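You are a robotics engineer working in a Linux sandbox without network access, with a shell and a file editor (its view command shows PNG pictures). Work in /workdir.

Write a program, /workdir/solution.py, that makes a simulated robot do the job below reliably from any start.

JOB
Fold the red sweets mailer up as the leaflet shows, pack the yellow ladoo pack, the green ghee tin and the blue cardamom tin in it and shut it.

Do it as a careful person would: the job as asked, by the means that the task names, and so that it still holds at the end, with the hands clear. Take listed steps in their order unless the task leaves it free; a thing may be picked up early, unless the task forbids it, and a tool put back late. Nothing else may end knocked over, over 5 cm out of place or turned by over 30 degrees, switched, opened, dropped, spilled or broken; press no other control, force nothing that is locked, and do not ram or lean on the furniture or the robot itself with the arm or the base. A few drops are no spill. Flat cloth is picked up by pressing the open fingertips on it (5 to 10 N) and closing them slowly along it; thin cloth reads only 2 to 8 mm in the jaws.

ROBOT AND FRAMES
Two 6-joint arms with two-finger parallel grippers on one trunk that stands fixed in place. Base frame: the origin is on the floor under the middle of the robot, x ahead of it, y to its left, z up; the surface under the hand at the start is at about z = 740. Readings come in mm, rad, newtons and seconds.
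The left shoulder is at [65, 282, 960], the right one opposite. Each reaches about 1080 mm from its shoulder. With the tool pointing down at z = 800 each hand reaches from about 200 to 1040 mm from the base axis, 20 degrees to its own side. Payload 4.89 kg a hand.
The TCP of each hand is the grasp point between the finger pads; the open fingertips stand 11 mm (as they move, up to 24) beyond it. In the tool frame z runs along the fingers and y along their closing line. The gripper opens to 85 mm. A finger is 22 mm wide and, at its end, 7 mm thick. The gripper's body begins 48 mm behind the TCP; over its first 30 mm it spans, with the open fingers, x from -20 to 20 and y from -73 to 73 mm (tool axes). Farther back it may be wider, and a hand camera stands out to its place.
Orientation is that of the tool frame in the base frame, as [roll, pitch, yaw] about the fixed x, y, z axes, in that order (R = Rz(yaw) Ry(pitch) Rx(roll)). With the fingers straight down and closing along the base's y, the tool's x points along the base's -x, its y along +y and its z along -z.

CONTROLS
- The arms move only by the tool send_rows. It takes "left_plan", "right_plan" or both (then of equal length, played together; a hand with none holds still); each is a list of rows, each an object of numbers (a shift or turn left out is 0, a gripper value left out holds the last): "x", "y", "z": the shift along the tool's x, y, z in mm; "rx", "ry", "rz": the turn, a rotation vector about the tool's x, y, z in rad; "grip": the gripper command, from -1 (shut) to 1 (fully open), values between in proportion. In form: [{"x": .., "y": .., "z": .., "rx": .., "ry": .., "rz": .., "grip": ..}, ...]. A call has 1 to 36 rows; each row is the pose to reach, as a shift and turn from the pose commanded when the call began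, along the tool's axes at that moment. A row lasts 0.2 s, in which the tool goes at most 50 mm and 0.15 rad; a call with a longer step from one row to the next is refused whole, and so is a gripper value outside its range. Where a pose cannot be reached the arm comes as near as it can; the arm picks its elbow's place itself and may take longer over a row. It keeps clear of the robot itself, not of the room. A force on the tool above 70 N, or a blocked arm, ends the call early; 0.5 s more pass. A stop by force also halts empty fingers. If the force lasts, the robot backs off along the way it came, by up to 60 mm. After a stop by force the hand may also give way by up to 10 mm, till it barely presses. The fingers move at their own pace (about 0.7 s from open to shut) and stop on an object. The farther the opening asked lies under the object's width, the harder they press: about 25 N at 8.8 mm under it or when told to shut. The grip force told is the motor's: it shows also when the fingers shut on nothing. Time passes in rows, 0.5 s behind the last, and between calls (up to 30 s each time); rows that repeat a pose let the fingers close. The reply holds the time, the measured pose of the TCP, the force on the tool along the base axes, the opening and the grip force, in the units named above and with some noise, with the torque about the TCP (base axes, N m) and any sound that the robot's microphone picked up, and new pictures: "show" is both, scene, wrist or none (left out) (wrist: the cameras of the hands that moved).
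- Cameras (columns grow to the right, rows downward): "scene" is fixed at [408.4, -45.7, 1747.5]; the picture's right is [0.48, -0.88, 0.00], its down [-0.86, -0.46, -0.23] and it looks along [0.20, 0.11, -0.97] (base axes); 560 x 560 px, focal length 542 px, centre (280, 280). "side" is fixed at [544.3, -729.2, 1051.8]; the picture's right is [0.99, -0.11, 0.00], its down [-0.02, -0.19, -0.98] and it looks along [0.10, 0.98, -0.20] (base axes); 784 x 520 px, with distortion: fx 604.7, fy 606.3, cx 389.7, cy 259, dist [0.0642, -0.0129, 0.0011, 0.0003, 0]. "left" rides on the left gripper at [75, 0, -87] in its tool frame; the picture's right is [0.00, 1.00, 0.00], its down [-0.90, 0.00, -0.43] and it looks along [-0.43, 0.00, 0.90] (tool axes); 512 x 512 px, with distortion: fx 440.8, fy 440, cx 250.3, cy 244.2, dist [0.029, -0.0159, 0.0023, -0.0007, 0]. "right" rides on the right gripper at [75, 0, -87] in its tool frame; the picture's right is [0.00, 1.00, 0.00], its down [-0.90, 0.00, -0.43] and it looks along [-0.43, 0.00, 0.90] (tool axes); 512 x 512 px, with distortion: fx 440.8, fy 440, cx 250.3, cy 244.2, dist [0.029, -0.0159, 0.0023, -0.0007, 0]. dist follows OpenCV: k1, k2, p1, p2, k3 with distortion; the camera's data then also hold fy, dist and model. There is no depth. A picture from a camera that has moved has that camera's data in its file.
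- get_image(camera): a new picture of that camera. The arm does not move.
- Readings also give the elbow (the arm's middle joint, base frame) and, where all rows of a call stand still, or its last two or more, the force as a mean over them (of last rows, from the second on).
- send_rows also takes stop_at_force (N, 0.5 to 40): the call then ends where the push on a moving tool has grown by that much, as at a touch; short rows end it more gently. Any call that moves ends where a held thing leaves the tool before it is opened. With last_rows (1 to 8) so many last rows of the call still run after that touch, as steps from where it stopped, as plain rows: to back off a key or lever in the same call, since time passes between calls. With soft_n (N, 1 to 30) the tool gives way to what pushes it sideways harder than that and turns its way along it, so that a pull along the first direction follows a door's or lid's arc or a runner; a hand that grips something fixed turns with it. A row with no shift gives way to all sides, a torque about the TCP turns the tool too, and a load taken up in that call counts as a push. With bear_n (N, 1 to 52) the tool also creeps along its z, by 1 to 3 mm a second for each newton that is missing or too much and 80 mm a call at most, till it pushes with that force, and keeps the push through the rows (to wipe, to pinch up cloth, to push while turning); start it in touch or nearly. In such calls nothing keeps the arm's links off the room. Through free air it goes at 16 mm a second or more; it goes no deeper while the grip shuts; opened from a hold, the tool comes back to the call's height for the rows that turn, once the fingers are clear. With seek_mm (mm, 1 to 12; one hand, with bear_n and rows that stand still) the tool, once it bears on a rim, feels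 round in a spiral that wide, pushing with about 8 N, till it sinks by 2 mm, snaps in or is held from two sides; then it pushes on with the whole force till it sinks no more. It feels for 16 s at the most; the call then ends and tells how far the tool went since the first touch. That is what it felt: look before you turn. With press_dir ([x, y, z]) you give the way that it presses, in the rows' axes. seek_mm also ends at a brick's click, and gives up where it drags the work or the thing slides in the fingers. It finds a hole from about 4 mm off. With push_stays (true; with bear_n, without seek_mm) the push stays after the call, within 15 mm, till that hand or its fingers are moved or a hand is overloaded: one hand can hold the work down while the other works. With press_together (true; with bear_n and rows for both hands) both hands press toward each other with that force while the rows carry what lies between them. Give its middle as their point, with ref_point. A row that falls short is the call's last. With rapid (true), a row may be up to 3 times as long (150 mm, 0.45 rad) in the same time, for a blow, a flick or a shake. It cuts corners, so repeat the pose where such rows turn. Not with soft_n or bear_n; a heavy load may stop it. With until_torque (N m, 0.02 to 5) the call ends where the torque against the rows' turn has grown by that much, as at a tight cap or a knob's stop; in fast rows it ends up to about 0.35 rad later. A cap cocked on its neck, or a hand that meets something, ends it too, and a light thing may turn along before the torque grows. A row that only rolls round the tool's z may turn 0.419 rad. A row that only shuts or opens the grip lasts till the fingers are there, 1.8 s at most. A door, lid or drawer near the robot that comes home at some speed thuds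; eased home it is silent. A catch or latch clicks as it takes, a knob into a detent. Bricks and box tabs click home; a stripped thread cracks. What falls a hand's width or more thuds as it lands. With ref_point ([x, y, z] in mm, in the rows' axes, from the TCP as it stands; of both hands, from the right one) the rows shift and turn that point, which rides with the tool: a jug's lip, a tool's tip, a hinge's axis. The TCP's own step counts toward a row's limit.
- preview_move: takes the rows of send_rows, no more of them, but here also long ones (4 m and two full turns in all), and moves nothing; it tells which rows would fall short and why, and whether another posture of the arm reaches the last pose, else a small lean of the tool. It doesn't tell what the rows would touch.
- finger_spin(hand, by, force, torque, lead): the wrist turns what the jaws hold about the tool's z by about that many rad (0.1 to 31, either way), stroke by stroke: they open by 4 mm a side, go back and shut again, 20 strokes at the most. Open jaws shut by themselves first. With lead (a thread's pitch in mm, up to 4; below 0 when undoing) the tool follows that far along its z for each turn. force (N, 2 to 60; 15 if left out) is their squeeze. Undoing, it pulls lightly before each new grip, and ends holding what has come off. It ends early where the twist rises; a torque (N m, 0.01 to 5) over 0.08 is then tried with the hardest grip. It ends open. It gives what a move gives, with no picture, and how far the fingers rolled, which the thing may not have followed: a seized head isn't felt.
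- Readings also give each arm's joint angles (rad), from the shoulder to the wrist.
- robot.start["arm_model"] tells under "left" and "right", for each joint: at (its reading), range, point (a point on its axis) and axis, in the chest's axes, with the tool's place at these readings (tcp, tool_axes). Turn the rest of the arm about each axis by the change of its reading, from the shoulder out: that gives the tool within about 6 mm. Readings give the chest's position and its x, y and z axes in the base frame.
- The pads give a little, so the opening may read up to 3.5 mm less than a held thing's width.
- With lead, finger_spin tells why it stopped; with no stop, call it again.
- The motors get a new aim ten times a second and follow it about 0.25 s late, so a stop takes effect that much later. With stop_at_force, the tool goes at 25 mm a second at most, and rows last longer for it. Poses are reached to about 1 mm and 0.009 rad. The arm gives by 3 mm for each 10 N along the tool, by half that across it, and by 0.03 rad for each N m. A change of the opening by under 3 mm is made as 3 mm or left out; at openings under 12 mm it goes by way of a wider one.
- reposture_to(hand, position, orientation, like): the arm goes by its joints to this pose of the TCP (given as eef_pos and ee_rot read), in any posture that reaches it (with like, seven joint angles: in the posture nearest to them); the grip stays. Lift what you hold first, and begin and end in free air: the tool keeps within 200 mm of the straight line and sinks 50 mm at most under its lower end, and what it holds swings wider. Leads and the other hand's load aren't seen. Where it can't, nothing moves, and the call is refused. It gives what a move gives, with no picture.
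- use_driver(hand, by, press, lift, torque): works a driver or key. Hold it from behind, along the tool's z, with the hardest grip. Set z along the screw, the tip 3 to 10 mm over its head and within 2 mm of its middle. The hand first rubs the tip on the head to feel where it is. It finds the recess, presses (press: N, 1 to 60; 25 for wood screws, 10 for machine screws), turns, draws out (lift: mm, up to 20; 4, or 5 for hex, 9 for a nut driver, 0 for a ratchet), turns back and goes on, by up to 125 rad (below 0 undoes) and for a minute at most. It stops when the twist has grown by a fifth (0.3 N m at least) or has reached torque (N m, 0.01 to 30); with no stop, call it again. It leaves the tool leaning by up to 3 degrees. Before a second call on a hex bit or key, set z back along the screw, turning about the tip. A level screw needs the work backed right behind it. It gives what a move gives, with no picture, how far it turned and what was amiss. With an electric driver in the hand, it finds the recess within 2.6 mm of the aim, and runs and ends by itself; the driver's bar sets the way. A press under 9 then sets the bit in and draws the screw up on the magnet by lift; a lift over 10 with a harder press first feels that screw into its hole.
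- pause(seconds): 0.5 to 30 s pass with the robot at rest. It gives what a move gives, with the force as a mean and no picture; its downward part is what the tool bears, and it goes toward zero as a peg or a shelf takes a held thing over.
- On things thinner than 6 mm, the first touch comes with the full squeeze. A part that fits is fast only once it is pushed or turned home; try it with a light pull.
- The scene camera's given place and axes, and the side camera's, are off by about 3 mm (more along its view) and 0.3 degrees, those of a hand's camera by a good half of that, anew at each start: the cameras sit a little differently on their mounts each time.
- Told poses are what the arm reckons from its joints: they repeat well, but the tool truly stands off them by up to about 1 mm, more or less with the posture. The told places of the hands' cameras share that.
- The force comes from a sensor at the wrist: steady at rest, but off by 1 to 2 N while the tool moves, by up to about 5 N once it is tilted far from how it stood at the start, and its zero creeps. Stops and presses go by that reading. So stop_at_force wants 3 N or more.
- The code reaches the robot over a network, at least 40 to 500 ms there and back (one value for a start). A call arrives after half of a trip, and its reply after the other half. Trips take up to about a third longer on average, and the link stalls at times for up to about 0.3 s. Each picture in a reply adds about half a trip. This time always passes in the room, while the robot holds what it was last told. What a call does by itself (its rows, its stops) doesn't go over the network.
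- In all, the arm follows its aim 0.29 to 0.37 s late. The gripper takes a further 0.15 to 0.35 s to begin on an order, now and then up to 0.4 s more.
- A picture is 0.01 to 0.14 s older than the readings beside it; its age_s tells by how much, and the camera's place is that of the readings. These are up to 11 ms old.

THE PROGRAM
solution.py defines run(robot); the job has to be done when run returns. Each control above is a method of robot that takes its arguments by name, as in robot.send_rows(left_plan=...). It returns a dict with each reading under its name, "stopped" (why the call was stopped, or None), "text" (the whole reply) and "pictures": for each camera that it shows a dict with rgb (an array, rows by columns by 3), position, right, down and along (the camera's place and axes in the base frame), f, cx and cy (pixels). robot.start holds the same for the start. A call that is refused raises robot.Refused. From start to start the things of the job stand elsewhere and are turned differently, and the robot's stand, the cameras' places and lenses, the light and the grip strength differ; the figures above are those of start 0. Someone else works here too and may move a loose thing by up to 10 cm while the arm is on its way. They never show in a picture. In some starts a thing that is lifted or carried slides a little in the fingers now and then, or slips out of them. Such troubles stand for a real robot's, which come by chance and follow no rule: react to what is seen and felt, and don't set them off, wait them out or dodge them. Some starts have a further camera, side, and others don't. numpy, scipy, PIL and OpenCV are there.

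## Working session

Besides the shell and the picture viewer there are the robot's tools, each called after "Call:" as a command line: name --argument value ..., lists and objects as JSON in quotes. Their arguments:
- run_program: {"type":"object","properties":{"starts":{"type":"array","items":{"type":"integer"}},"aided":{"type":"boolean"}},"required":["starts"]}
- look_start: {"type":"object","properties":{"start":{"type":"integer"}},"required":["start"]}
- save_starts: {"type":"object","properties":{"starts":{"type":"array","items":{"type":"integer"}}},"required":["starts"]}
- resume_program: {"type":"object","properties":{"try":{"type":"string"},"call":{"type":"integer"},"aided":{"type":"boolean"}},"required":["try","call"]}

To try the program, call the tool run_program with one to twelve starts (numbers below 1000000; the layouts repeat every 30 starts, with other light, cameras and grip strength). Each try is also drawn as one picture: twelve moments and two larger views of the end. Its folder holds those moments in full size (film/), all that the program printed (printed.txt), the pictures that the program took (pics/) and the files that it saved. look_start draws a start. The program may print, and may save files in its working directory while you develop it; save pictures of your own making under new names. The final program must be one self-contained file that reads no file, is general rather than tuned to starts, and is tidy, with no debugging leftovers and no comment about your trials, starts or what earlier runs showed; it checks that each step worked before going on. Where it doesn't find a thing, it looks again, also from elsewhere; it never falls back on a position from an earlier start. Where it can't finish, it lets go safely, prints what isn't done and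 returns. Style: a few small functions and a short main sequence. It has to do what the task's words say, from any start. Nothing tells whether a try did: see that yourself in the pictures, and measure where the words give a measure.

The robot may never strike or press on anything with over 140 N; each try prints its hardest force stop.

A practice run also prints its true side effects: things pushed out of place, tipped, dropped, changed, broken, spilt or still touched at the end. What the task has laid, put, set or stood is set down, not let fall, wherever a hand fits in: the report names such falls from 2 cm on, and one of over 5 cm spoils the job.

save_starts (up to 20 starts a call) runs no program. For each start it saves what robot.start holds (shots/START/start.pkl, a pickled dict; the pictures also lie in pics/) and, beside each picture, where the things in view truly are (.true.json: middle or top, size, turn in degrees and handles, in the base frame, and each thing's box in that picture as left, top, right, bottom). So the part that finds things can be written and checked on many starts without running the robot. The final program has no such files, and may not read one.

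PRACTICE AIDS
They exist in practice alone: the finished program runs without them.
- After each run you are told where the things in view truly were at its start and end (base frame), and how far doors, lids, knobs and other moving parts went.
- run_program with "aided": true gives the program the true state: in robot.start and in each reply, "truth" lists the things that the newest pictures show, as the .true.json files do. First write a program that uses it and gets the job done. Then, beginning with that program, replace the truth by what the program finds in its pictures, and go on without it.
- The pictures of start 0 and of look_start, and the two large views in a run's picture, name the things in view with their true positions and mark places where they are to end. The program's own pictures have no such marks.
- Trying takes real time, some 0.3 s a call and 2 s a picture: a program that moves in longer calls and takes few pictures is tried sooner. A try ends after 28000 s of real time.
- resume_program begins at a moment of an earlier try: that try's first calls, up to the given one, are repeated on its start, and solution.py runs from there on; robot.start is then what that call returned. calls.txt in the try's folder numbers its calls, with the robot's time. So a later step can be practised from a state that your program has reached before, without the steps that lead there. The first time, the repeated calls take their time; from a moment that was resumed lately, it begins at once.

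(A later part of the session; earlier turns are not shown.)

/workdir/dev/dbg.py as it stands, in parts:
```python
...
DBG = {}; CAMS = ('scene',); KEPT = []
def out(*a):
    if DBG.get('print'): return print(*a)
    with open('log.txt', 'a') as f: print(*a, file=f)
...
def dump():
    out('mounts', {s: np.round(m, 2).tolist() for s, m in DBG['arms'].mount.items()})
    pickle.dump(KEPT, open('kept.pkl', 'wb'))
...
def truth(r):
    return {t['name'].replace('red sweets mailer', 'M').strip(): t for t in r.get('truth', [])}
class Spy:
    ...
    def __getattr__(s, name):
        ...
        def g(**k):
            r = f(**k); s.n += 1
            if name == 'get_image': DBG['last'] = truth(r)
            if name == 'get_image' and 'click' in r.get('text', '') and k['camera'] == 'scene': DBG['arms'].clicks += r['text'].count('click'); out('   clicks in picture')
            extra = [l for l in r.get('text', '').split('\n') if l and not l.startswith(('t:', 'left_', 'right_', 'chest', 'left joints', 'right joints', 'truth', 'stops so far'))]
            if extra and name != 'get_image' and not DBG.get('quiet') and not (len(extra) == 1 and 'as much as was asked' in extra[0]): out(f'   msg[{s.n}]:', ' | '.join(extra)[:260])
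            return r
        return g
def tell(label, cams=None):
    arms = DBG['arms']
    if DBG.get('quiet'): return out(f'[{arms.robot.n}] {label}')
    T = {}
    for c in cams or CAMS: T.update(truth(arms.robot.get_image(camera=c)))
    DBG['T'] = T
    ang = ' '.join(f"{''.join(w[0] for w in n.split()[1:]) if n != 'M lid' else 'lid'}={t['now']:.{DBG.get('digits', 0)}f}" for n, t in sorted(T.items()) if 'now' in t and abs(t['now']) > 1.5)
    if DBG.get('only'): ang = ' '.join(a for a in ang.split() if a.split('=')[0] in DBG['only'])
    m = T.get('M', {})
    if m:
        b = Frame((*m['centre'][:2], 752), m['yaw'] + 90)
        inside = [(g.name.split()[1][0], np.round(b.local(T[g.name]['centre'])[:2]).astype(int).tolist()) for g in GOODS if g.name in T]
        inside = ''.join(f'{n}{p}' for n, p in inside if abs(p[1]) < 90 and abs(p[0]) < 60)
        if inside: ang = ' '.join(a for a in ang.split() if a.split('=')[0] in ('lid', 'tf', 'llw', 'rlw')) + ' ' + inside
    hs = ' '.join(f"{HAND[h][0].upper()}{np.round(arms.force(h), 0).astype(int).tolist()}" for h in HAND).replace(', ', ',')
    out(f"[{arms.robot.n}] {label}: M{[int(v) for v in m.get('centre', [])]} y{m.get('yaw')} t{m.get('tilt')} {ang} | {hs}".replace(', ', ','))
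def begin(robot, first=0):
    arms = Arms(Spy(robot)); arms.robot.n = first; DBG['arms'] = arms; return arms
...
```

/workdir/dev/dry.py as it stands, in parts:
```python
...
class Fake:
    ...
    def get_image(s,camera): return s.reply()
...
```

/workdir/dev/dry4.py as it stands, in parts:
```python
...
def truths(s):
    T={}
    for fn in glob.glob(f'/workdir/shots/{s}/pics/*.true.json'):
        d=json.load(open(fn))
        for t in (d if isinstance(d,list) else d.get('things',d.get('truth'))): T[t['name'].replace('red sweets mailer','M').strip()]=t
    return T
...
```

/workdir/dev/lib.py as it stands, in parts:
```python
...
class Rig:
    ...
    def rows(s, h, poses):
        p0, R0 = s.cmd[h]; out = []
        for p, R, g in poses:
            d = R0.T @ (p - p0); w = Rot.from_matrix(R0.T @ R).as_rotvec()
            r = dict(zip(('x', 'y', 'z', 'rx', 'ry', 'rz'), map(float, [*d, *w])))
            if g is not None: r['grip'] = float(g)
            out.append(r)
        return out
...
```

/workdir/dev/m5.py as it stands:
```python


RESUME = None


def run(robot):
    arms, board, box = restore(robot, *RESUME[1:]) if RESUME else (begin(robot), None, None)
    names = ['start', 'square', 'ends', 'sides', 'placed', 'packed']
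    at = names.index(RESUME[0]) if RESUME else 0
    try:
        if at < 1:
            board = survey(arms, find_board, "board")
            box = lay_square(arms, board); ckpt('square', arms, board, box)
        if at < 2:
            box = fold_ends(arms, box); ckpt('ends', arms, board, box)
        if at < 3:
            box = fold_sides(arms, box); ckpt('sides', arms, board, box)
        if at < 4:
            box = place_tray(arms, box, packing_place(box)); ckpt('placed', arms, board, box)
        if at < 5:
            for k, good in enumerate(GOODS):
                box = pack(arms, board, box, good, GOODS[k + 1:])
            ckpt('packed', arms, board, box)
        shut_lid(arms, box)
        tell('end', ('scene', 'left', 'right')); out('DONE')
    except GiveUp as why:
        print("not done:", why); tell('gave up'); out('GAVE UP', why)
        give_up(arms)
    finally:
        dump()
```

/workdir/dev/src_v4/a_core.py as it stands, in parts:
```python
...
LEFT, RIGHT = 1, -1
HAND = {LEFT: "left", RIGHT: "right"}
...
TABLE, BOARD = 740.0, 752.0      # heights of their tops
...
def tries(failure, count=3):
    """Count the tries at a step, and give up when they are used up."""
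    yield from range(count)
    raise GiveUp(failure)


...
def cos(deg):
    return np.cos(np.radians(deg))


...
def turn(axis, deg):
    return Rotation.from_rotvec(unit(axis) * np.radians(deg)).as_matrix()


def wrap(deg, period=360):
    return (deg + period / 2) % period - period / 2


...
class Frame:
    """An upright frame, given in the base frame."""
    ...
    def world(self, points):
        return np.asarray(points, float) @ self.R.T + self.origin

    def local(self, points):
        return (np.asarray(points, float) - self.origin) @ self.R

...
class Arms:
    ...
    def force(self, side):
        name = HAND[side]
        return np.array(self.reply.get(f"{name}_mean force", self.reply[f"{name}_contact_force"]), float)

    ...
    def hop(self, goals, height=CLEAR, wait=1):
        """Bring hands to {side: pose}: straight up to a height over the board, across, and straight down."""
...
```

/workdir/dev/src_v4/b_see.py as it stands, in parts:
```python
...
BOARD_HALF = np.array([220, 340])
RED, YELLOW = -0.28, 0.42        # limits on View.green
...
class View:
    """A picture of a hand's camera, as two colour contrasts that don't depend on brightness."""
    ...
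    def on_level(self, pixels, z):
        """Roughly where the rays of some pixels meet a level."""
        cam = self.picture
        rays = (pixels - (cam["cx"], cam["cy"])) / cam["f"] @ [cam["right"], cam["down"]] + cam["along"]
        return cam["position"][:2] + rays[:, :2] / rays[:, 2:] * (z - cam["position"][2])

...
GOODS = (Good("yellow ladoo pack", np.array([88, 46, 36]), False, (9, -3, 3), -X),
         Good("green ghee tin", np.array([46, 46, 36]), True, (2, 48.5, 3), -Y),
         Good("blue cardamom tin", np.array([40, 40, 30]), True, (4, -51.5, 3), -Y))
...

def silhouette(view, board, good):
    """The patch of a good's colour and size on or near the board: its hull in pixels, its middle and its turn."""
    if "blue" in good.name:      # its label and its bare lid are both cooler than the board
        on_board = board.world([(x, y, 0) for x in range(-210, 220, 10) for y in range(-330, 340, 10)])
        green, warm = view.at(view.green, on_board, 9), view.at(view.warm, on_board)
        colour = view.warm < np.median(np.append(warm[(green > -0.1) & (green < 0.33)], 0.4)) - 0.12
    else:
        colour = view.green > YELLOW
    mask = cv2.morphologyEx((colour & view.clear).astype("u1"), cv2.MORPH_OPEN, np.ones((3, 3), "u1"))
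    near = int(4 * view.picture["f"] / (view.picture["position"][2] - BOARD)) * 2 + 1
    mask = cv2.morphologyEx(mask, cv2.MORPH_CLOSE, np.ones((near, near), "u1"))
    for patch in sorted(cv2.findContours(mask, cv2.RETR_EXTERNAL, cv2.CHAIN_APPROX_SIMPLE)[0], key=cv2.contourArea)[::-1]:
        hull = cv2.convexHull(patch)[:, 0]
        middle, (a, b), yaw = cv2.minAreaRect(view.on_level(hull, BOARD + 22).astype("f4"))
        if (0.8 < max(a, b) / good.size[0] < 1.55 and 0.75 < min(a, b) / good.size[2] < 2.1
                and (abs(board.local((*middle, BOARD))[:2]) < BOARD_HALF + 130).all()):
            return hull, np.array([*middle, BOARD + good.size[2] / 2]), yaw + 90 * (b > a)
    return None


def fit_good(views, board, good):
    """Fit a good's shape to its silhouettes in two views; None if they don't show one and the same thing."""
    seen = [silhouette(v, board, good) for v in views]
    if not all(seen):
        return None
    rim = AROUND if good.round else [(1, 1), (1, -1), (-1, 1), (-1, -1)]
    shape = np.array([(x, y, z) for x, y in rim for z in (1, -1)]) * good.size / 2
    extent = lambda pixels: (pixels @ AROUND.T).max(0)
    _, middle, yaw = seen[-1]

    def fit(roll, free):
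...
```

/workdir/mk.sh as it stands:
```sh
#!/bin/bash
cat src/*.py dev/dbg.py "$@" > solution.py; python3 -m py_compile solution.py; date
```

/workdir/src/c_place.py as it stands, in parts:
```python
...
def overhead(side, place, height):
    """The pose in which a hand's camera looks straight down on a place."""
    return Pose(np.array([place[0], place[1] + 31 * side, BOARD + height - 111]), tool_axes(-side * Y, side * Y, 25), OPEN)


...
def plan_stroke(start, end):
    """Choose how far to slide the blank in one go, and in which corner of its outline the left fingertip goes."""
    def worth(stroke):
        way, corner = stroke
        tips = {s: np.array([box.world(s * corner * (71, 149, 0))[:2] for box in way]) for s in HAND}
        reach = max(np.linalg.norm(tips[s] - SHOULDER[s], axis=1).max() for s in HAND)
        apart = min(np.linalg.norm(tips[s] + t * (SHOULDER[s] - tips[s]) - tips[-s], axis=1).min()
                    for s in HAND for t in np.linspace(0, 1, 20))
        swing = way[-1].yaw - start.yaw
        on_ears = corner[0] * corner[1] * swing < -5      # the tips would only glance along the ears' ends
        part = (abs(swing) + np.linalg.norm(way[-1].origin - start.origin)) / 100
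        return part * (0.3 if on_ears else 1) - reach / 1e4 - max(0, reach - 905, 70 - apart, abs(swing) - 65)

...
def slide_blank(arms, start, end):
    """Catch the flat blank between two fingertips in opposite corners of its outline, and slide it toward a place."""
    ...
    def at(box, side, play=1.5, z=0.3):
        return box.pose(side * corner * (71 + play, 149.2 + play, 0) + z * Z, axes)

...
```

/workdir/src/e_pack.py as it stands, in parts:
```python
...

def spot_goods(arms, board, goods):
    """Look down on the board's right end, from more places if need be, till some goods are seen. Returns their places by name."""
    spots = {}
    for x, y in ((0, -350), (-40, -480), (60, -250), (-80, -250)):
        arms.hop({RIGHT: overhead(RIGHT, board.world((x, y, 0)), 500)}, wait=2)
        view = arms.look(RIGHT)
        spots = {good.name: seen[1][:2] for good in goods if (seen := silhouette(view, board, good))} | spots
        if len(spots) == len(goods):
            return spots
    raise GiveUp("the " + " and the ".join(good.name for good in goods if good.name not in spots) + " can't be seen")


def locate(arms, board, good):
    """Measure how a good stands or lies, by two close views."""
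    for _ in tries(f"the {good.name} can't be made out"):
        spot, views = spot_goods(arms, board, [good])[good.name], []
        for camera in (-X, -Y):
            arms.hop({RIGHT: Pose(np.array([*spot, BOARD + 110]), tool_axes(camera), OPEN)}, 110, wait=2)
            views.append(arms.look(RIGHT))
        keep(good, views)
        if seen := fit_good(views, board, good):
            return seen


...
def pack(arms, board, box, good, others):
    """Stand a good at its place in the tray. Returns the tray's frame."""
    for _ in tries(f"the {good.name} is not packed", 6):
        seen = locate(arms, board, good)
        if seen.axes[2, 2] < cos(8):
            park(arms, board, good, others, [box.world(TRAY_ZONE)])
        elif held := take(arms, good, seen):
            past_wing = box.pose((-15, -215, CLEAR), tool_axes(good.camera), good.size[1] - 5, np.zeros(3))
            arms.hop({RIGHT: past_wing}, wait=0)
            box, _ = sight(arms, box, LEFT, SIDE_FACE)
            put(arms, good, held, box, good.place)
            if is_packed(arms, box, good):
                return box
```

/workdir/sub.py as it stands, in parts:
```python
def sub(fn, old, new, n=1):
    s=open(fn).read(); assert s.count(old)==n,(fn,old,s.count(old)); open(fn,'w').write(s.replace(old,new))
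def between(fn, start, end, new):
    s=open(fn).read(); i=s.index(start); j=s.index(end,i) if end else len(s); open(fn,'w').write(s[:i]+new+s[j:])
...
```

```bash
cd /workdir && cat > p_.py <<'EOF'
from sub import *
between(B, "def silhouette(view, board, good):", "def fit_good(", '''def silhouette(view, board, good, spot=None):
    """The patch of a good's colour and size, near a spot or else near the board: its hull in pixels, its middle and its turn."""
    if "blue" in good.name:      # its label and its bare lid are both cooler than the board
        on_board = board.world([(x, y, 0) for x in range(-210, 220, 10) for y in range(-330, 340, 10)])
        green, warm = view.at(view.green, on_board, 9), view.at(view.warm, on_board)
        colour = view.warm < np.median(np.append(warm[(green > -0.1) & (green < 0.33)], 0.4)) - 0.12
    else:
        colour = view.green > YELLOW
    mask = cv2.morphologyEx((colour & view.clear).astype("u1"), cv2.MORPH_OPEN, np.ones((3, 3), "u1"))
    near = int(4 * view.picture["f"] / (view.picture["position"][2] - BOARD)) * 2 + 1
    mask = cv2.morphologyEx(mask, cv2.MORPH_CLOSE, np.ones((near, near), "u1"))
    whole = cv2.erode(view.clear.astype("u1"), np.ones((5, 5), "u1"), borderValue=0)
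    found = []
    for patch in cv2.findContours(mask, cv2.RETR_EXTERNAL, cv2.CHAIN_APPROX_SIMPLE)[0]:
        hull = cv2.convexHull(patch)[:, 0]
        middle, (a, b), yaw = cv2.minAreaRect(view.on_level(hull, BOARD + 22).astype("f4"))
        if spot is None:
            there = whole[hull[:, 1], hull[:, 0]].all() and (abs(board.local((*middle, BOARD))[:2]) < BOARD_HALF + 160).all()
        else:
            there = np.linalg.norm(middle - spot) < 35
        if there and 0.8 < max(a, b) / good.size[0] < 1.55 and 0.75 < min(a, b) / good.size[2] < 2.1:
            miss = np.hypot(max(a, b) - 1.15 * good.size[0], min(a, b) - 1.05 * good.size[1])
            found.append((miss, (hull, np.array([*middle, BOARD + good.size[2] / 2]), yaw + 90 * (b > a))))
    return min(found, key=lambda f: f[0])[1] if found else None


''')
sub(B, "def fit_good(views, board, good):", "def fit_good(views, board, good, spot):")
sub(B, "seen = [silhouette(v, board, good) for v in views]", "seen = [silhouette(v, board, good, spot) for v in views]")
sub(E, "fit_good(views, board, good):", "fit_good(views, board, good, spot):")
sub(E, """def spot_goods(arms, board, goods):""", """def spot_goods(arms, board, goods, first=0):""")
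sub(E, """    for x, y in ((0, -350), (-40, -480), (60, -250), (-80, -250)):
        arms.hop({RIGHT: overhead(RIGHT, board.world((x, y, 0)), 500)}, wait=2)""",
"""    for x, y in np.roll([(0, -350), (60, -250), (-40, -480), (-80, -250)], -first, axis=0):
        arms.hop({RIGHT: overhead(RIGHT, board.world((x, y, 0)), 500)}, wait=2)""")
sub(E, """    for _ in tries(f"the {good.name} can't be made out"):
        spot, views = spot_goods(arms, board, [good])[good.name], []""",
"""    for attempt in tries(f"the {good.name} can't be made out", 4):
        spot, views = spot_goods(arms, board, [good], attempt)[good.name], []""")
sub(C, "max(0, reach - 905, 70 - apart, abs(swing) - 65)", "max(0, reach - 905, 90 - apart, crossed - 120, abs(swing) - 65)")
sub(C, "        swing = way[-1].yaw - start.yaw\n", "        crossed, swing = (tips[RIGHT] - tips[LEFT])[:, 1].max(), way[-1].yaw - start.yaw\n")
EOF
python3 p_.py; cat sub.py; ./mk.sh dev/m5.py; python3 -m dev.strokes; ls runs/044_start1 runs/043_start14 | head -20; ls dev
```

```text
def sub(fn, old, new, n=1):
    s=open(fn).read(); assert s.count(old)==n,(fn,old,s.count(old)); open(fn,'w').write(s.replace(old,new))
def between(fn, start, end, new):
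    s=open(fn).read(); i=s.index(start); j=s.index(end,i) if end else len(s); open(fn,'w').write(s[:i]+new+s[j:])
A,B,C,D,E,F=['src/'+n+'.py' for n in 'a_core b_see c_place d_fold e_pack f_lid'.split()]
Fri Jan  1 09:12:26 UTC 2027
1 [1, 1] -60>1 reach 726 apart 104 dy 26
10 [1, 1] -39>3 reach 663 apart 199 dy 142
14 [1, -1] 113>59 reach 733 apart 96 dy -32 | [-1, 1] 59>5 reach 881 apart 234 dy 32
15 [-1, -1] -93>-46 reach 816 apart 145 dy -102 | [1, 1] -46>0 reach 645 apart 225 dy 102
21 [1, 1] 55>8 reach 866 apart 322 dy 287
29 [-1, 1] 30>4 reach 804 apart 318 dy 187
51b [-1, 1] 28>7 reach 892 apart 315 dy 197
runs/043_start14:
calls.txt
film
film.png
pics
printed.txt
shots.pkl
solution.py

runs/044_start1:
calls.txt
film
film.png
pics
printed.txt
shots.pkl
solution.py
_res.py
arm.py
cam.py
crops.py
cstat.py
dbg.py
dry.py
dry4.py
dry5.py
dry6.py
dry7.py
dry8.py
e1.py
e2.py
e3.py
e4.py
e5.py
e6.py
goods.py
keep.py
kept.py
lib.py
m1.py
m2.py
m3.py
m4.py
m5.py
m6.py
old_lid.txt
prev.py
rows.pkl
search.py
src_v1
src_v2
src_v3
src_v4
strokes.py
tv1.py
tv10.py
tv2.py
tv3.py
tv4.py
tv5.py
tv6.py
tv7.py
tv8.py
tv9.py
```

```bash
cd /workdir && ls runs/058_start33/pics | sed -n 8,16p; head -c 600 runs/058_start33/pics/009_right.json; echo; cat dev/tv8.py | head -30; ls runs | tail -32 | tr '\n' ' '
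```

```text
000_side.png
002_left.json
002_left.png
003_right.json
003_right.png
006_left.json
006_left.png
007_right.json
007_right.png

import pickle,numpy as np,sys,glob,cv2
sys.path.insert(0,'/workdir')
import solution as S
from dev.dry4 import truths
from PIL import Image
S.log=lambda *a:print(*[np.round(x,1) if not isinstance(x,str) else x for x in a])
K=pickle.load(open('runs/051_start5/kept.pkl','rb')); T=truths(5)
b=T['pale packing board']; B=S.Frame((*b['centre'][:2],752),S.wrap(b['yaw']+90,180))
W=[]
for k in K:
    if isinstance(k['what'],str) and 'blue' in k['what']:
        g=S.GOODS[2]; V=[S.View(p,k['mount']) for p in k['pics']]
        print(k['n'],k['truth'].get(g.name)); s=S.fit_good(V,B,g); R=[]
        for v in V:
            h=S.silhouette(v,B,g)[0]; im=np.ascontiguousarray(v.picture['rgb'].copy()); cv2.polylines(im,[h],True,(0,255,255),1)
            R.append(cv2.resize(cv2.getRectSubPix(im,(200,200),tuple(map(float,h.mean(0)))),None,fx=2,fy=2))
        W.append(np.vstack(R))
Image.fromarray(np.hstack(W)).save('v/a.png')
044_start21 044_start25 044_start5 044_start8 045_start5 046_start5 047_start5 048_start5 049_start5 050_start5 051_start5 052_start0 052_start11 052_start21 052_start28 052_start3 052_start7 053_start3 054_start11 054_start21 054_start28 054_start3 054_start7 055_start0 056_start0 057_start0 058_start33 058_start35 058_start37 058_start41 058_start51 058_start58 head: cannot open 'runs/058_start33/pics/009_right.json' for reading: No such file or directory
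```

```bash
cd /workdir && ls runs/058_start33/pics | sed -n 16,30p | tr '\n' ' '; head -c 500 runs/058_start33/pics/007_right.json; echo; cat > dev/tv11.py <<'EOF'
# all overhead pictures of the right hand in some runs: where silhouette puts each good; kept close views: fit error
import sys,glob,json,pickle,re; sys.path.insert(0,'/workdir')
import numpy as np, cv2, solution as S
from dev.dry4 import truths
S.log=lambda *a:None
for d in sys.argv[1:]:
    s=int(d.split('start')[1])%30; T=truths(s); b=T['pale packing board']; B=S.Frame((*b['centre'][:2],752),S.wrap(b['yaw']+90,180))
    o=[]
    for f in sorted(glob.glob(d+'/pics/*_right.json')):
        c=json.load(open(f))
        if abs(c['position'][2]-1252)>8: continue
        p={k:(np.array(v) if isinstance(v,list) else v) for k,v in c.items()}; p['rgb']=cv2.imread(f[:-4]+'png')[...,::-1]
        v=S.View(p,np.zeros(6)); o.append(f.split('/')[-1][:3]+':'+'/'.join(('%d,%d'%tuple(x[1][:2]) if x else '-') for x in [S.silhouette(v,B,g) for g in S.GOODS]))
    print(d,*o)
    o=[]
    for k in pickle.load(open(d+'/kept.pkl','rb')):
        if isinstance(k['what'],str):
            g=[g for g in S.GOODS if g.name==k['what']][0]; V=[S.View(p,k['mount']) for p in k['pics']]
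            spot=V[0].picture['position'][:2]+[75,0]; r=S.fit_good(V,B,g,spot); t=(k['truth'] or {}).get(g.name)
            o.append(f"{g.name.split()[1][0]}"+(str(np.round(r.middle-t['centre'],1).tolist()) if r and t else f' {bool(r)} {bool(t)}'))
    print('      ',*o)
EOF
python3 -m dev.tv11 runs/058_start* runs/054_start{11,21,28} | cut -c1-700
```

```text
007_right.png 010_right.json 010_right.png 012_right.json 012_right.png 015_right.json 015_right.png 017_right.json 017_right.png 020_right.json 020_right.png 027_scene.json 027_scene.png 030_right.json 030_right.png {"position": [590.5, -140.1, 1333.2], "right": [1.0, 0.0032, 0.0015], "down": [0.0032, -1.0, 0.0079], "along": [0.0015, -0.0079, -1.0], "f": 440.8, "cx": 250.3, "cy": 244.2, "fy": 440.0, "dist": [0.029, -0.0159, 0.0023, -0.0007, 0], "model": "radial", "age_s": 0.131}
runs/058_start33 010:557,-183/587,-48/350,-180 012:558,-183/588,-48/351,-177 015:558,-184/587,-48/351,-178 030:558,-184/515,-60/516,-59 045:558,-184/622,-121/623,-120 053:558,-183/622,-121/622,-121 061:558,-183/622,-120/623,-120
       g[1.1, -0.3, 0.0] g[1.6, 0.0, -3.1] g[1.9, 0.8, -3.4] g[1.9, 0.6, -3.4] g[2.1, 0.6, -3.6]
runs/058_start35 009:606,-157/496,-146/434,-299 012:606,-157/494,-147/435,-299 014:606,-157/494,-146/434,-299 022:606,-157/494,-146/434,-299 030:606,-157/494,-146/434,-299
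       g[0.0, 1.6, 0.0] g[-0.0, 1.4, 0.0] g[0.0, 1.3, 0.0]
runs/058_start37 009:443,-59/445,-162/705,-27 011:443,-59/443,-161/705,-26 014:443,-60/443,-160/706,-27 033:415,-56/445,-161/705,-26 036:415,-56/443,-160/705,-26 066:415,-56/445,-161/706,-73 328:415,-56/444,-162/707,-74 351:-/443,-161/707,-74 357:-/445,-162/706,-72 359:-/443,-160/708,-74 376:-/448,-107/706,-73 398:-/-/706,-73
       l[-0.1, 2.0, 0.0] c[-0.4, 0.7, 0.0] l[0.2, 0.4, 0.0] g[0.7, -0.4, -1.5] g[0.9, -0.4, -1.5] g[0.2, 0.8, 0.0] c[0.1, -0.9, 0.0]
runs/058_start41 009:719,-100/605,-94/697,-243 011:720,-99/603,-94/697,-243 014:719,-100/604,-96/697,-243 045:719,-100/607,-161/697,-243 319:720,-100/608,-161/697,-244 342:-/608,-161/697,-244 365:-/-/697,-244 371:-/-/697,-244 373:-/-/697,-244 390:-/-/702,-199
       g[-0.7, 0.0, 0.0] l[0.3, 0.3, 0.0] g[0.2, -0.1, 0.0] c[-0.0, -0.3, -0.3] c[-0.1, -0.4, -0.2] c[-0.1, -1.3, 0.0]
runs/058_start51 009:739,-23/545,-70/- 012:738,-22/545,-71/- 014:739,-22/543,-72/- 034:770,-89/544,-71/- 037:770,-89/544,-70/- 057:770,-89/542,-81/- 059:770,-89/542,-79/- 091:770,-89/542,-80/591,-145
       l[-0.1, -1.4, 0.0] g[-0.4, -0.6, 0.0] c[-1.5, -0.9, 0.0]
runs/058_start58 009:690,-26/523,-37/572,-206 012:689,-26/523,-37/572,-206 014:690,-26/523,-37/572,-206 034:695,-100/523,-37/572,-206 037:695,-101/523,-37/572,-206 067:694,-100/451,-62/572,-206 324:695,-101/451,-62/572,-206 347:-/451,-62/572,-206 370:-/-/572,-206 376:-/-/572,-206 378:-/-/572,-206 395:-/-/573,-159
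       l[-0.1, 1.1, 0.0] g[-0.6, 0.4, 0.0] l[0.4, 0.9, 0.0] g[0.8, 1.3, 0.0] c[1.1, 1.8, -2.7] c[1.1, 1.7, -2.5] c[-0.3, -0.8, 0.0]
runs/054_start11 009:717,-102/602,-97/695,-244 011:717,-102/602,-98/695,-245 014:718,-101/603,-96/695,-245 044:717,-101/605,-168/695,-244 298:718,-101/606,-167/696,-245 323:-/606,-167/695,-245 348:-/-/696,-245 350:-/-/695,-247 352:-/-/697,-243 354:-/-/-
       g[0.4, 0.5, 0.0] l[-0.1, -0.4, 0.0] g[0.1, 0.3, 0.0]
runs/054_start21 009:735,-26/540,-73/- 012:735,-26/538,-72/- 014:735,-26/541,-75/- 035:742,-83/541,-73/- 038:742,-84/538,-74/- 070:742,-84/541,-73/585,-152 327:742,-84/541,-72/585,-152 352:-/542,-73/587,-152 377:-/-/585,-152 379:-/-/587,-154 381:-/-/585,-153 383:-/-/586,-153
       l[3.1, -0.8, 0.0] c[0.9, -1.4, 5.0] l[0.8, 0.9, 0.0] g[0.8, 0.0, 0.0]
runs/054_start28 009:693,-28/525,-39/575,-209 011:693,-28/525,-40/575,-208 014:693,-28/525,-40/575,-209 034:697,-82/526,-39/575,-208 037:697,-82/526,-39/575,-209 068:697,-82/448,-80/575,-208 352:697,-82/449,-80/575,-208 377:-/447,-81/575,-208 402:-/-/574,-209 404:-/-/573,-207 406:-/-/576,-208 408:-/-/573,-208
       l[-1.9, 2.0, 0.0] g[-2.2, 0.9, 5.2] l[-0.3, -0.3, 0.0] g[-0.4, -0.5, 0.0]
```

```bash
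cd /workdir && cat > p_.py <<'EOF'
from sub import *
sub(B, "        colour = view.warm < np.median(np.append(warm[(green > -0.1) & (green < 0.33)], 0.4)) - 0.12\n",
"        colour = (view.warm < np.median(np.append(warm[(green > -0.1) & (green < 0.33)], 0.4)) - 0.12) & (view.green < 0.33)\n")
sub(E, """    for _ in tries(f"the {good.name} is not packed", 6):
        seen = locate(arms, board, good)
        if seen.axes[2, 2] < cos(8):""", """    for attempt in tries(f"the {good.name} is not packed", 6):
        seen = locate(arms, board, good)
        if seen.axes[2, 2] < cos(8 + 6 * attempt):""")
EOF
python3 p_.py; ./mk.sh dev/m5.py; python3 -m dev.tv11 runs/058_start{33,41,58} runs/052_start{3,28} runs/051_start5 | cut -c1-600
cat > dev/dry9.py <<'EOF'
import sys; sys.path.insert(0,'/workdir')
import numpy as np, solution as S, pickle
from dev import dry
from dev.dry4 import truths
S.out=lambda *a:None; dry.judge=lambda *a:{}
ALL={}; rng=np.random.default_rng(0)
for s in (1,10,14,15,21,29):
    T=truths(s); bx,by=T.get('pale packing board',{'centre':(600,100)})['centre'][:2]
    far = np.interp(bx, (524, 684), (0, 1)); x = bx - 54 - 26 * far
    place = S.Frame((x, min(by + 80, np.interp(x, (465, 510), (175, 245))), 752), 8 * far)
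    b0=S.Frame((*T['M']['centre'][:2],752),S.wrap(T['M']['yaw']+90))
    for part in (0,0.15,0.3,0.45,0.6,0.75,0.9):
        b=S.between(b0,place,part); b=S.Frame(b.origin+(part>0)*np.append(rng.uniform(-35,35,2),0),b.yaw)
        def fn(robot):
            arms=S.begin(robot); box=b
            for i in range(5):
                arms.hop({s: S.overhead(s, (590, 50 + 190 * s), 580) for s in S.HAND})
                if np.linalg.norm(box.origin - place.origin) < 10 and abs(S.wrap(box.yaw - place.yaw)) < 4: return
                S.slide_blank(arms,box,place); box=S.plan_stroke(box,place)[0][-1]
            print('not there',s,part)
        dry.dry(bx,by,0,0,0,fn,show=False); ALL[(s,part,*np.round(b.origin[:2]).tolist(),round(b.yaw))]=dry.ROWS
pickle.dump(ALL,open('/workdir/dev/rows.pkl','wb')); print(len(ALL))
EOF
python3 -m dev.dry9
```

```text
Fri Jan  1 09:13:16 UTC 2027
runs/058_start33 010:557,-183/587,-48/350,-180 012:558,-183/588,-48/351,-177 015:558,-184/587,-48/351,-178 030:558,-184/515,-60/351,-178 045:558,-184/622,-121/350,-180 053:558,-183/622,-121/351,-178 061:558,-183/622,-120/350,-180
       g[1.1, -0.3, 0.0] g[1.6, 0.0, -3.1] g[1.9, 0.8, -3.4] g[1.9, 0.6, -3.4] g[2.1, 0.6, -3.6]
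runs/058_start41 009:719,-100/605,-94/697,-243 011:720,-99/603,-94/697,-243 014:719,-100/604,-96/697,-243 045:719,-100/607,-161/697,-243 319:720,-100/608,-161/697,-244 342:-/608,-161/697,-244 365:-/-/697,-244 371:-/-/697,-244 373:-/-/697,-244 390:-/-/702,-199
       g[-0.7, 0.0, 0.0] l[0.3, 0.3, 0.0] g[0.2, -0.1, 0.0] c[-0.0, -0.3, -0.3] c[-0.1, -0.4, -0.2] c[-0.1, -1.3, 0.0]
runs/058_start58 009:690,-26/523,-37/572,-206 012:689,-26/523,-37/572,-206 014:690,-26/523,-37/572,-206 034:695,-100/523,-37/572,-206 037:695,-101/523,-37/572,-206 067:694,-100/451,-62/572,-206 324:695,-101/451,-62/572,-206 347:-/451,-62/572,-206 370:-/-/572,-206 376:-/-/572,-206 378:-/-/572,-206 395:-/-/573,-159
       l[-0.1, 1.1, 0.0] g[-0.6, 0.4, 0.0] l[0.4, 0.9, 0.0] g[0.8, 1.3, 0.0] c[1.1, 1.8, -2.7] c[1.1, 1.7, -2.5] c[-0.3, -0.8, 0.0]
runs/052_start3 010:555,-182/587,-46/347,-175
      
runs/052_start28 009:693,-28/525,-39/574,-208 011:693,-28/525,-39/574,-208 014:693,-28/525,-39/575,-209 029:693,-28/525,-39/575,-209 049:705,-42/526,-39/575,-208 052:705,-42/525,-39/574,-208
       l[-1.7, 1.9, 0.0] l[-1.0, 2.1, 0.0] g[-1.9, 1.8, 0.0]
runs/051_start5 340:607,-154/512,-207/432,-299 361:-/511,-207/432,-299 382:-/-/432,-298 388:-/-/432,-298 390:-/-/433,-298 407:-/-/427,-250
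       l[-0.1, 1.0, 0.0] g[0.3, 0.6, 0.0] c[0.4, 2.1, -3.3] c[0.3, 2.0, -3.1] c[0.4, 1.9, -4.2]
42
```

```bash
cd /workdir && cp dev/prev.py solution.py
```

```text
(no output)
```

Call:
run_program --starts '[0]' --aided true

```text
start 0: the program ran to its end; ended at 6 s after 47 calls; force stops 0; side effects: none; picture: runs/059_start0/film.png
truly, at the start (base frame, mm): red sweets mailer middle [600.0, 219.0, 753.0], turned -89.0 degrees; yellow ladoo pack middle [768.0, -110.0, 770.0], turned 34.0 degrees; red sweets mailer inside top [604.0, 219.0, 755.0], turned -89.0 degrees; green ghee tin middle [697.0, 12.0, 770.0], turned 160.0 degrees; blue cardamom tin middle [580.0, -134.0, 767.0], turned -45.0 degrees; red sweets mailer left front ear middle [508.0, 333.0, 753.0], turned to -0.0 degrees (shut 90.0, open 0.0); red sweets mailer front wall middle [509.0, 217.0, 753.0], turned to 0.0 degrees (shut 90.0, open 0.0); red sweets mailer left outer wall middle [597.0, 344.0, 753.0], turned to 0.0 degrees (shut 90.0, open 0.0); red sweets mailer left wall top middle [597.0, 378.0, 753.0], turned to -0.0 degrees (shut 90.0, open 0.0); red sweets mailer left inner wall middle [596.0, 413.0, 753.0], turned to -0.0 degrees (shut 90.0, open 0.0); red sweets mailer left back ear middle [687.0, 336.0, 753.0], turned to 0.0 degrees (shut 90.0, open 0.0); red sweets mailer back wall middle [690.0, 220.0, 753.0], turned to -0.0 degrees (shut 90.0, open 0.0); red sweets mailer right front ear middle [512.0, 101.0, 753.0], turned to -0.0 degrees (shut 90.0, open 0.0); red sweets mailer right outer wall middle [602.0, 94.0, 753.0], turned to 0.0 degrees (shut 90.0, open 0.0); pale packing board middle [684.0, 145.0, 746.0], turned -89.0 degrees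; red sweets mailer right inner wall middle [603.0, 24.0, 753.0], turned to -0.0 degrees (shut 90.0, open 0.0)
truly, at the end (base frame, mm): red sweets mailer middle [600.0, 219.0, 753.0], turned -89.0 degrees; yellow ladoo pack middle [768.0, -110.0, 770.0], turned 34.0 degrees; red sweets mailer inside top [604.0, 219.0, 755.0], turned -89.0 degrees; green ghee tin middle [697.0, 12.0, 770.0], turned 160.0 degrees; blue cardamom tin middle [580.0, -134.0, 767.0], turned -45.0 degrees; red sweets mailer left front ear middle [508.0, 333.0, 753.0], turned to -0.0 degrees (shut 90.0, open 0.0); red sweets mailer front wall middle [509.0, 217.0, 753.0], turned to 0.0 degrees (shut 90.0, open 0.0); red sweets mailer left outer wall middle [597.0, 344.0, 753.0], turned to 0.0 degrees (shut 90.0, open 0.0); red sweets mailer left wall top middle [597.0, 378.0, 753.0], turned to -0.0 degrees (shut 90.0, open 0.0); red sweets mailer left inner wall middle [596.0, 413.0, 753.0], turned to -0.0 degrees (shut 90.0, open 0.0); red sweets mailer left back ear middle [687.0, 336.0, 753.0], turned to 0.0 degrees (shut 90.0, open 0.0); red sweets mailer back wall middle [690.0, 220.0, 753.0], turned to -0.0 degrees (shut 90.0, open 0.0); red sweets mailer right front ear middle [512.0, 101.0, 753.0], turned to -0.0 degrees (shut 90.0, open 0.0); red sweets mailer right outer wall middle [602.0, 94.0, 753.0], turned to 0.0 degrees (shut 90.0, open 0.0); pale packing board middle [684.0, 145.0, 746.0], turned -89.0 degrees; red sweets mailer right inner wall middle [603.0, 24.0, 753.0], turned to -0.0 degrees (shut 90.0, open 0.0)
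truly, parts that move: red sweets mailer left front ear turns from 90 (shut) to 0 (open) degrees: -0 at the start, -0 to -0 on the way, -0 at the end; red sweets mailer front wall turns from 90 (shut) to 0 (open) degrees: 0 at the start, 0 to 0 on the way, 0 at the end; red sweets mailer left outer wall turns from 90 (shut) to 0 (open) degrees: 0 at the start, 0 to 0 on the way, 0 at the end; red sweets mailer left wall top turns from 90 (shut) to 0 (open) degrees: -0 at the start, -0 to -0 on the way, -0 at the end; red sweets mailer left inner wall turns from 90 (shut) to 0 (open) degrees: -0 at the start, -0 to -0 on the way, -0 at the end; red sweets mailer left back ear turns from 90 (shut) to 0 (open) degrees: 0 at the start, 0 to 0 on the way, 0 at the end; red sweets mailer back wall turns from 90 (shut) to 0 (open) degrees: -0 at the start, -0 to -0 on the way, -0 at the end; red sweets mailer right front ear turns from 90 (shut) to 0 (open) degrees: -0 at the start, -0 to -0 on the way, -0 at the end
```

```bash
cd /workdir && grep "=" runs/059_start0/log.txt; wc -l runs/059_start0/log.txt; ./mk.sh dev/m5.py
```

```text
42 runs/059_start0/log.txt
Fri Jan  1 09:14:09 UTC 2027
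```

```bash
cd /workdir && cat > p_.py <<'EOF'
from sub import *
G='dev/dbg.py'
sub(G, "            if name == 'get_image': DBG['last'] = truth(r)\n", """            if name == 'get_image':
                DBG['last'] = truth(r)
                if DBG.get('own') and (line := angles(DBG['last'])): out(f'   [{s.n}] sees', line)
""")
between(G, "def tell(label, cams=None):", "def begin(", '''def angles(T):
    ang = ' '.join(f"{''.join(w[0] for w in n.split()[1:]) if n != 'M lid' else 'lid'}={t['now']:.{DBG.get('digits', 0)}f}" for n, t in sorted(T.items()) if 'now' in t and abs(t['now']) > 1.5)
    if DBG.get('only'): ang = ' '.join(a for a in ang.split() if a.split('=')[0] in DBG['only'])
    m = T.get('M', {})
    if m:
        b = Frame((*m['centre'][:2], 752), m['yaw'] + 90)
        inside = [(g.name.split()[1][0], np.round(b.local(T[g.name]['centre'])[:2]).astype(int).tolist()) for g in GOODS if g.name in T]
        inside = ''.join(f'{n}{p}' for n, p in inside if abs(p[1]) < 90 and abs(p[0]) < 60)
        if inside: ang = ' '.join(a for a in ang.split() if a.split('=')[0] in ('lid', 'tf', 'llw', 'rlw')) + ' ' + inside
        ang = f"M{[int(v) for v in m.get('centre', [])]} y{m.get('yaw')} t{m.get('tilt')} {ang}"
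    return ang.replace(', ', ',')
def tell(label, cams=None):
    arms = DBG['arms']
    if DBG.get('quiet'): return out(f'[{arms.robot.n}] {label}')
    T = {}
    if not DBG.get('own'):
        for c in cams or CAMS: T.update(truth(arms.robot.get_image(camera=c)))
    DBG['T'] = T
    hs = ' '.join(f"{HAND[h][0].upper()}{np.round(arms.force(h), 0).astype(int).tolist()}" for h in HAND).replace(', ', ',')
    out(f"[{arms.robot.n}] {label}: {angles(T)} | {hs}")
''')
EOF
python3 p_.py; echo "DBG['own'] = True" > dev/own.py; ./mk.sh dev/m5.py dev/own.py; cp -r src dev/src_v5
```

```text
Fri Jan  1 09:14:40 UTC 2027
```

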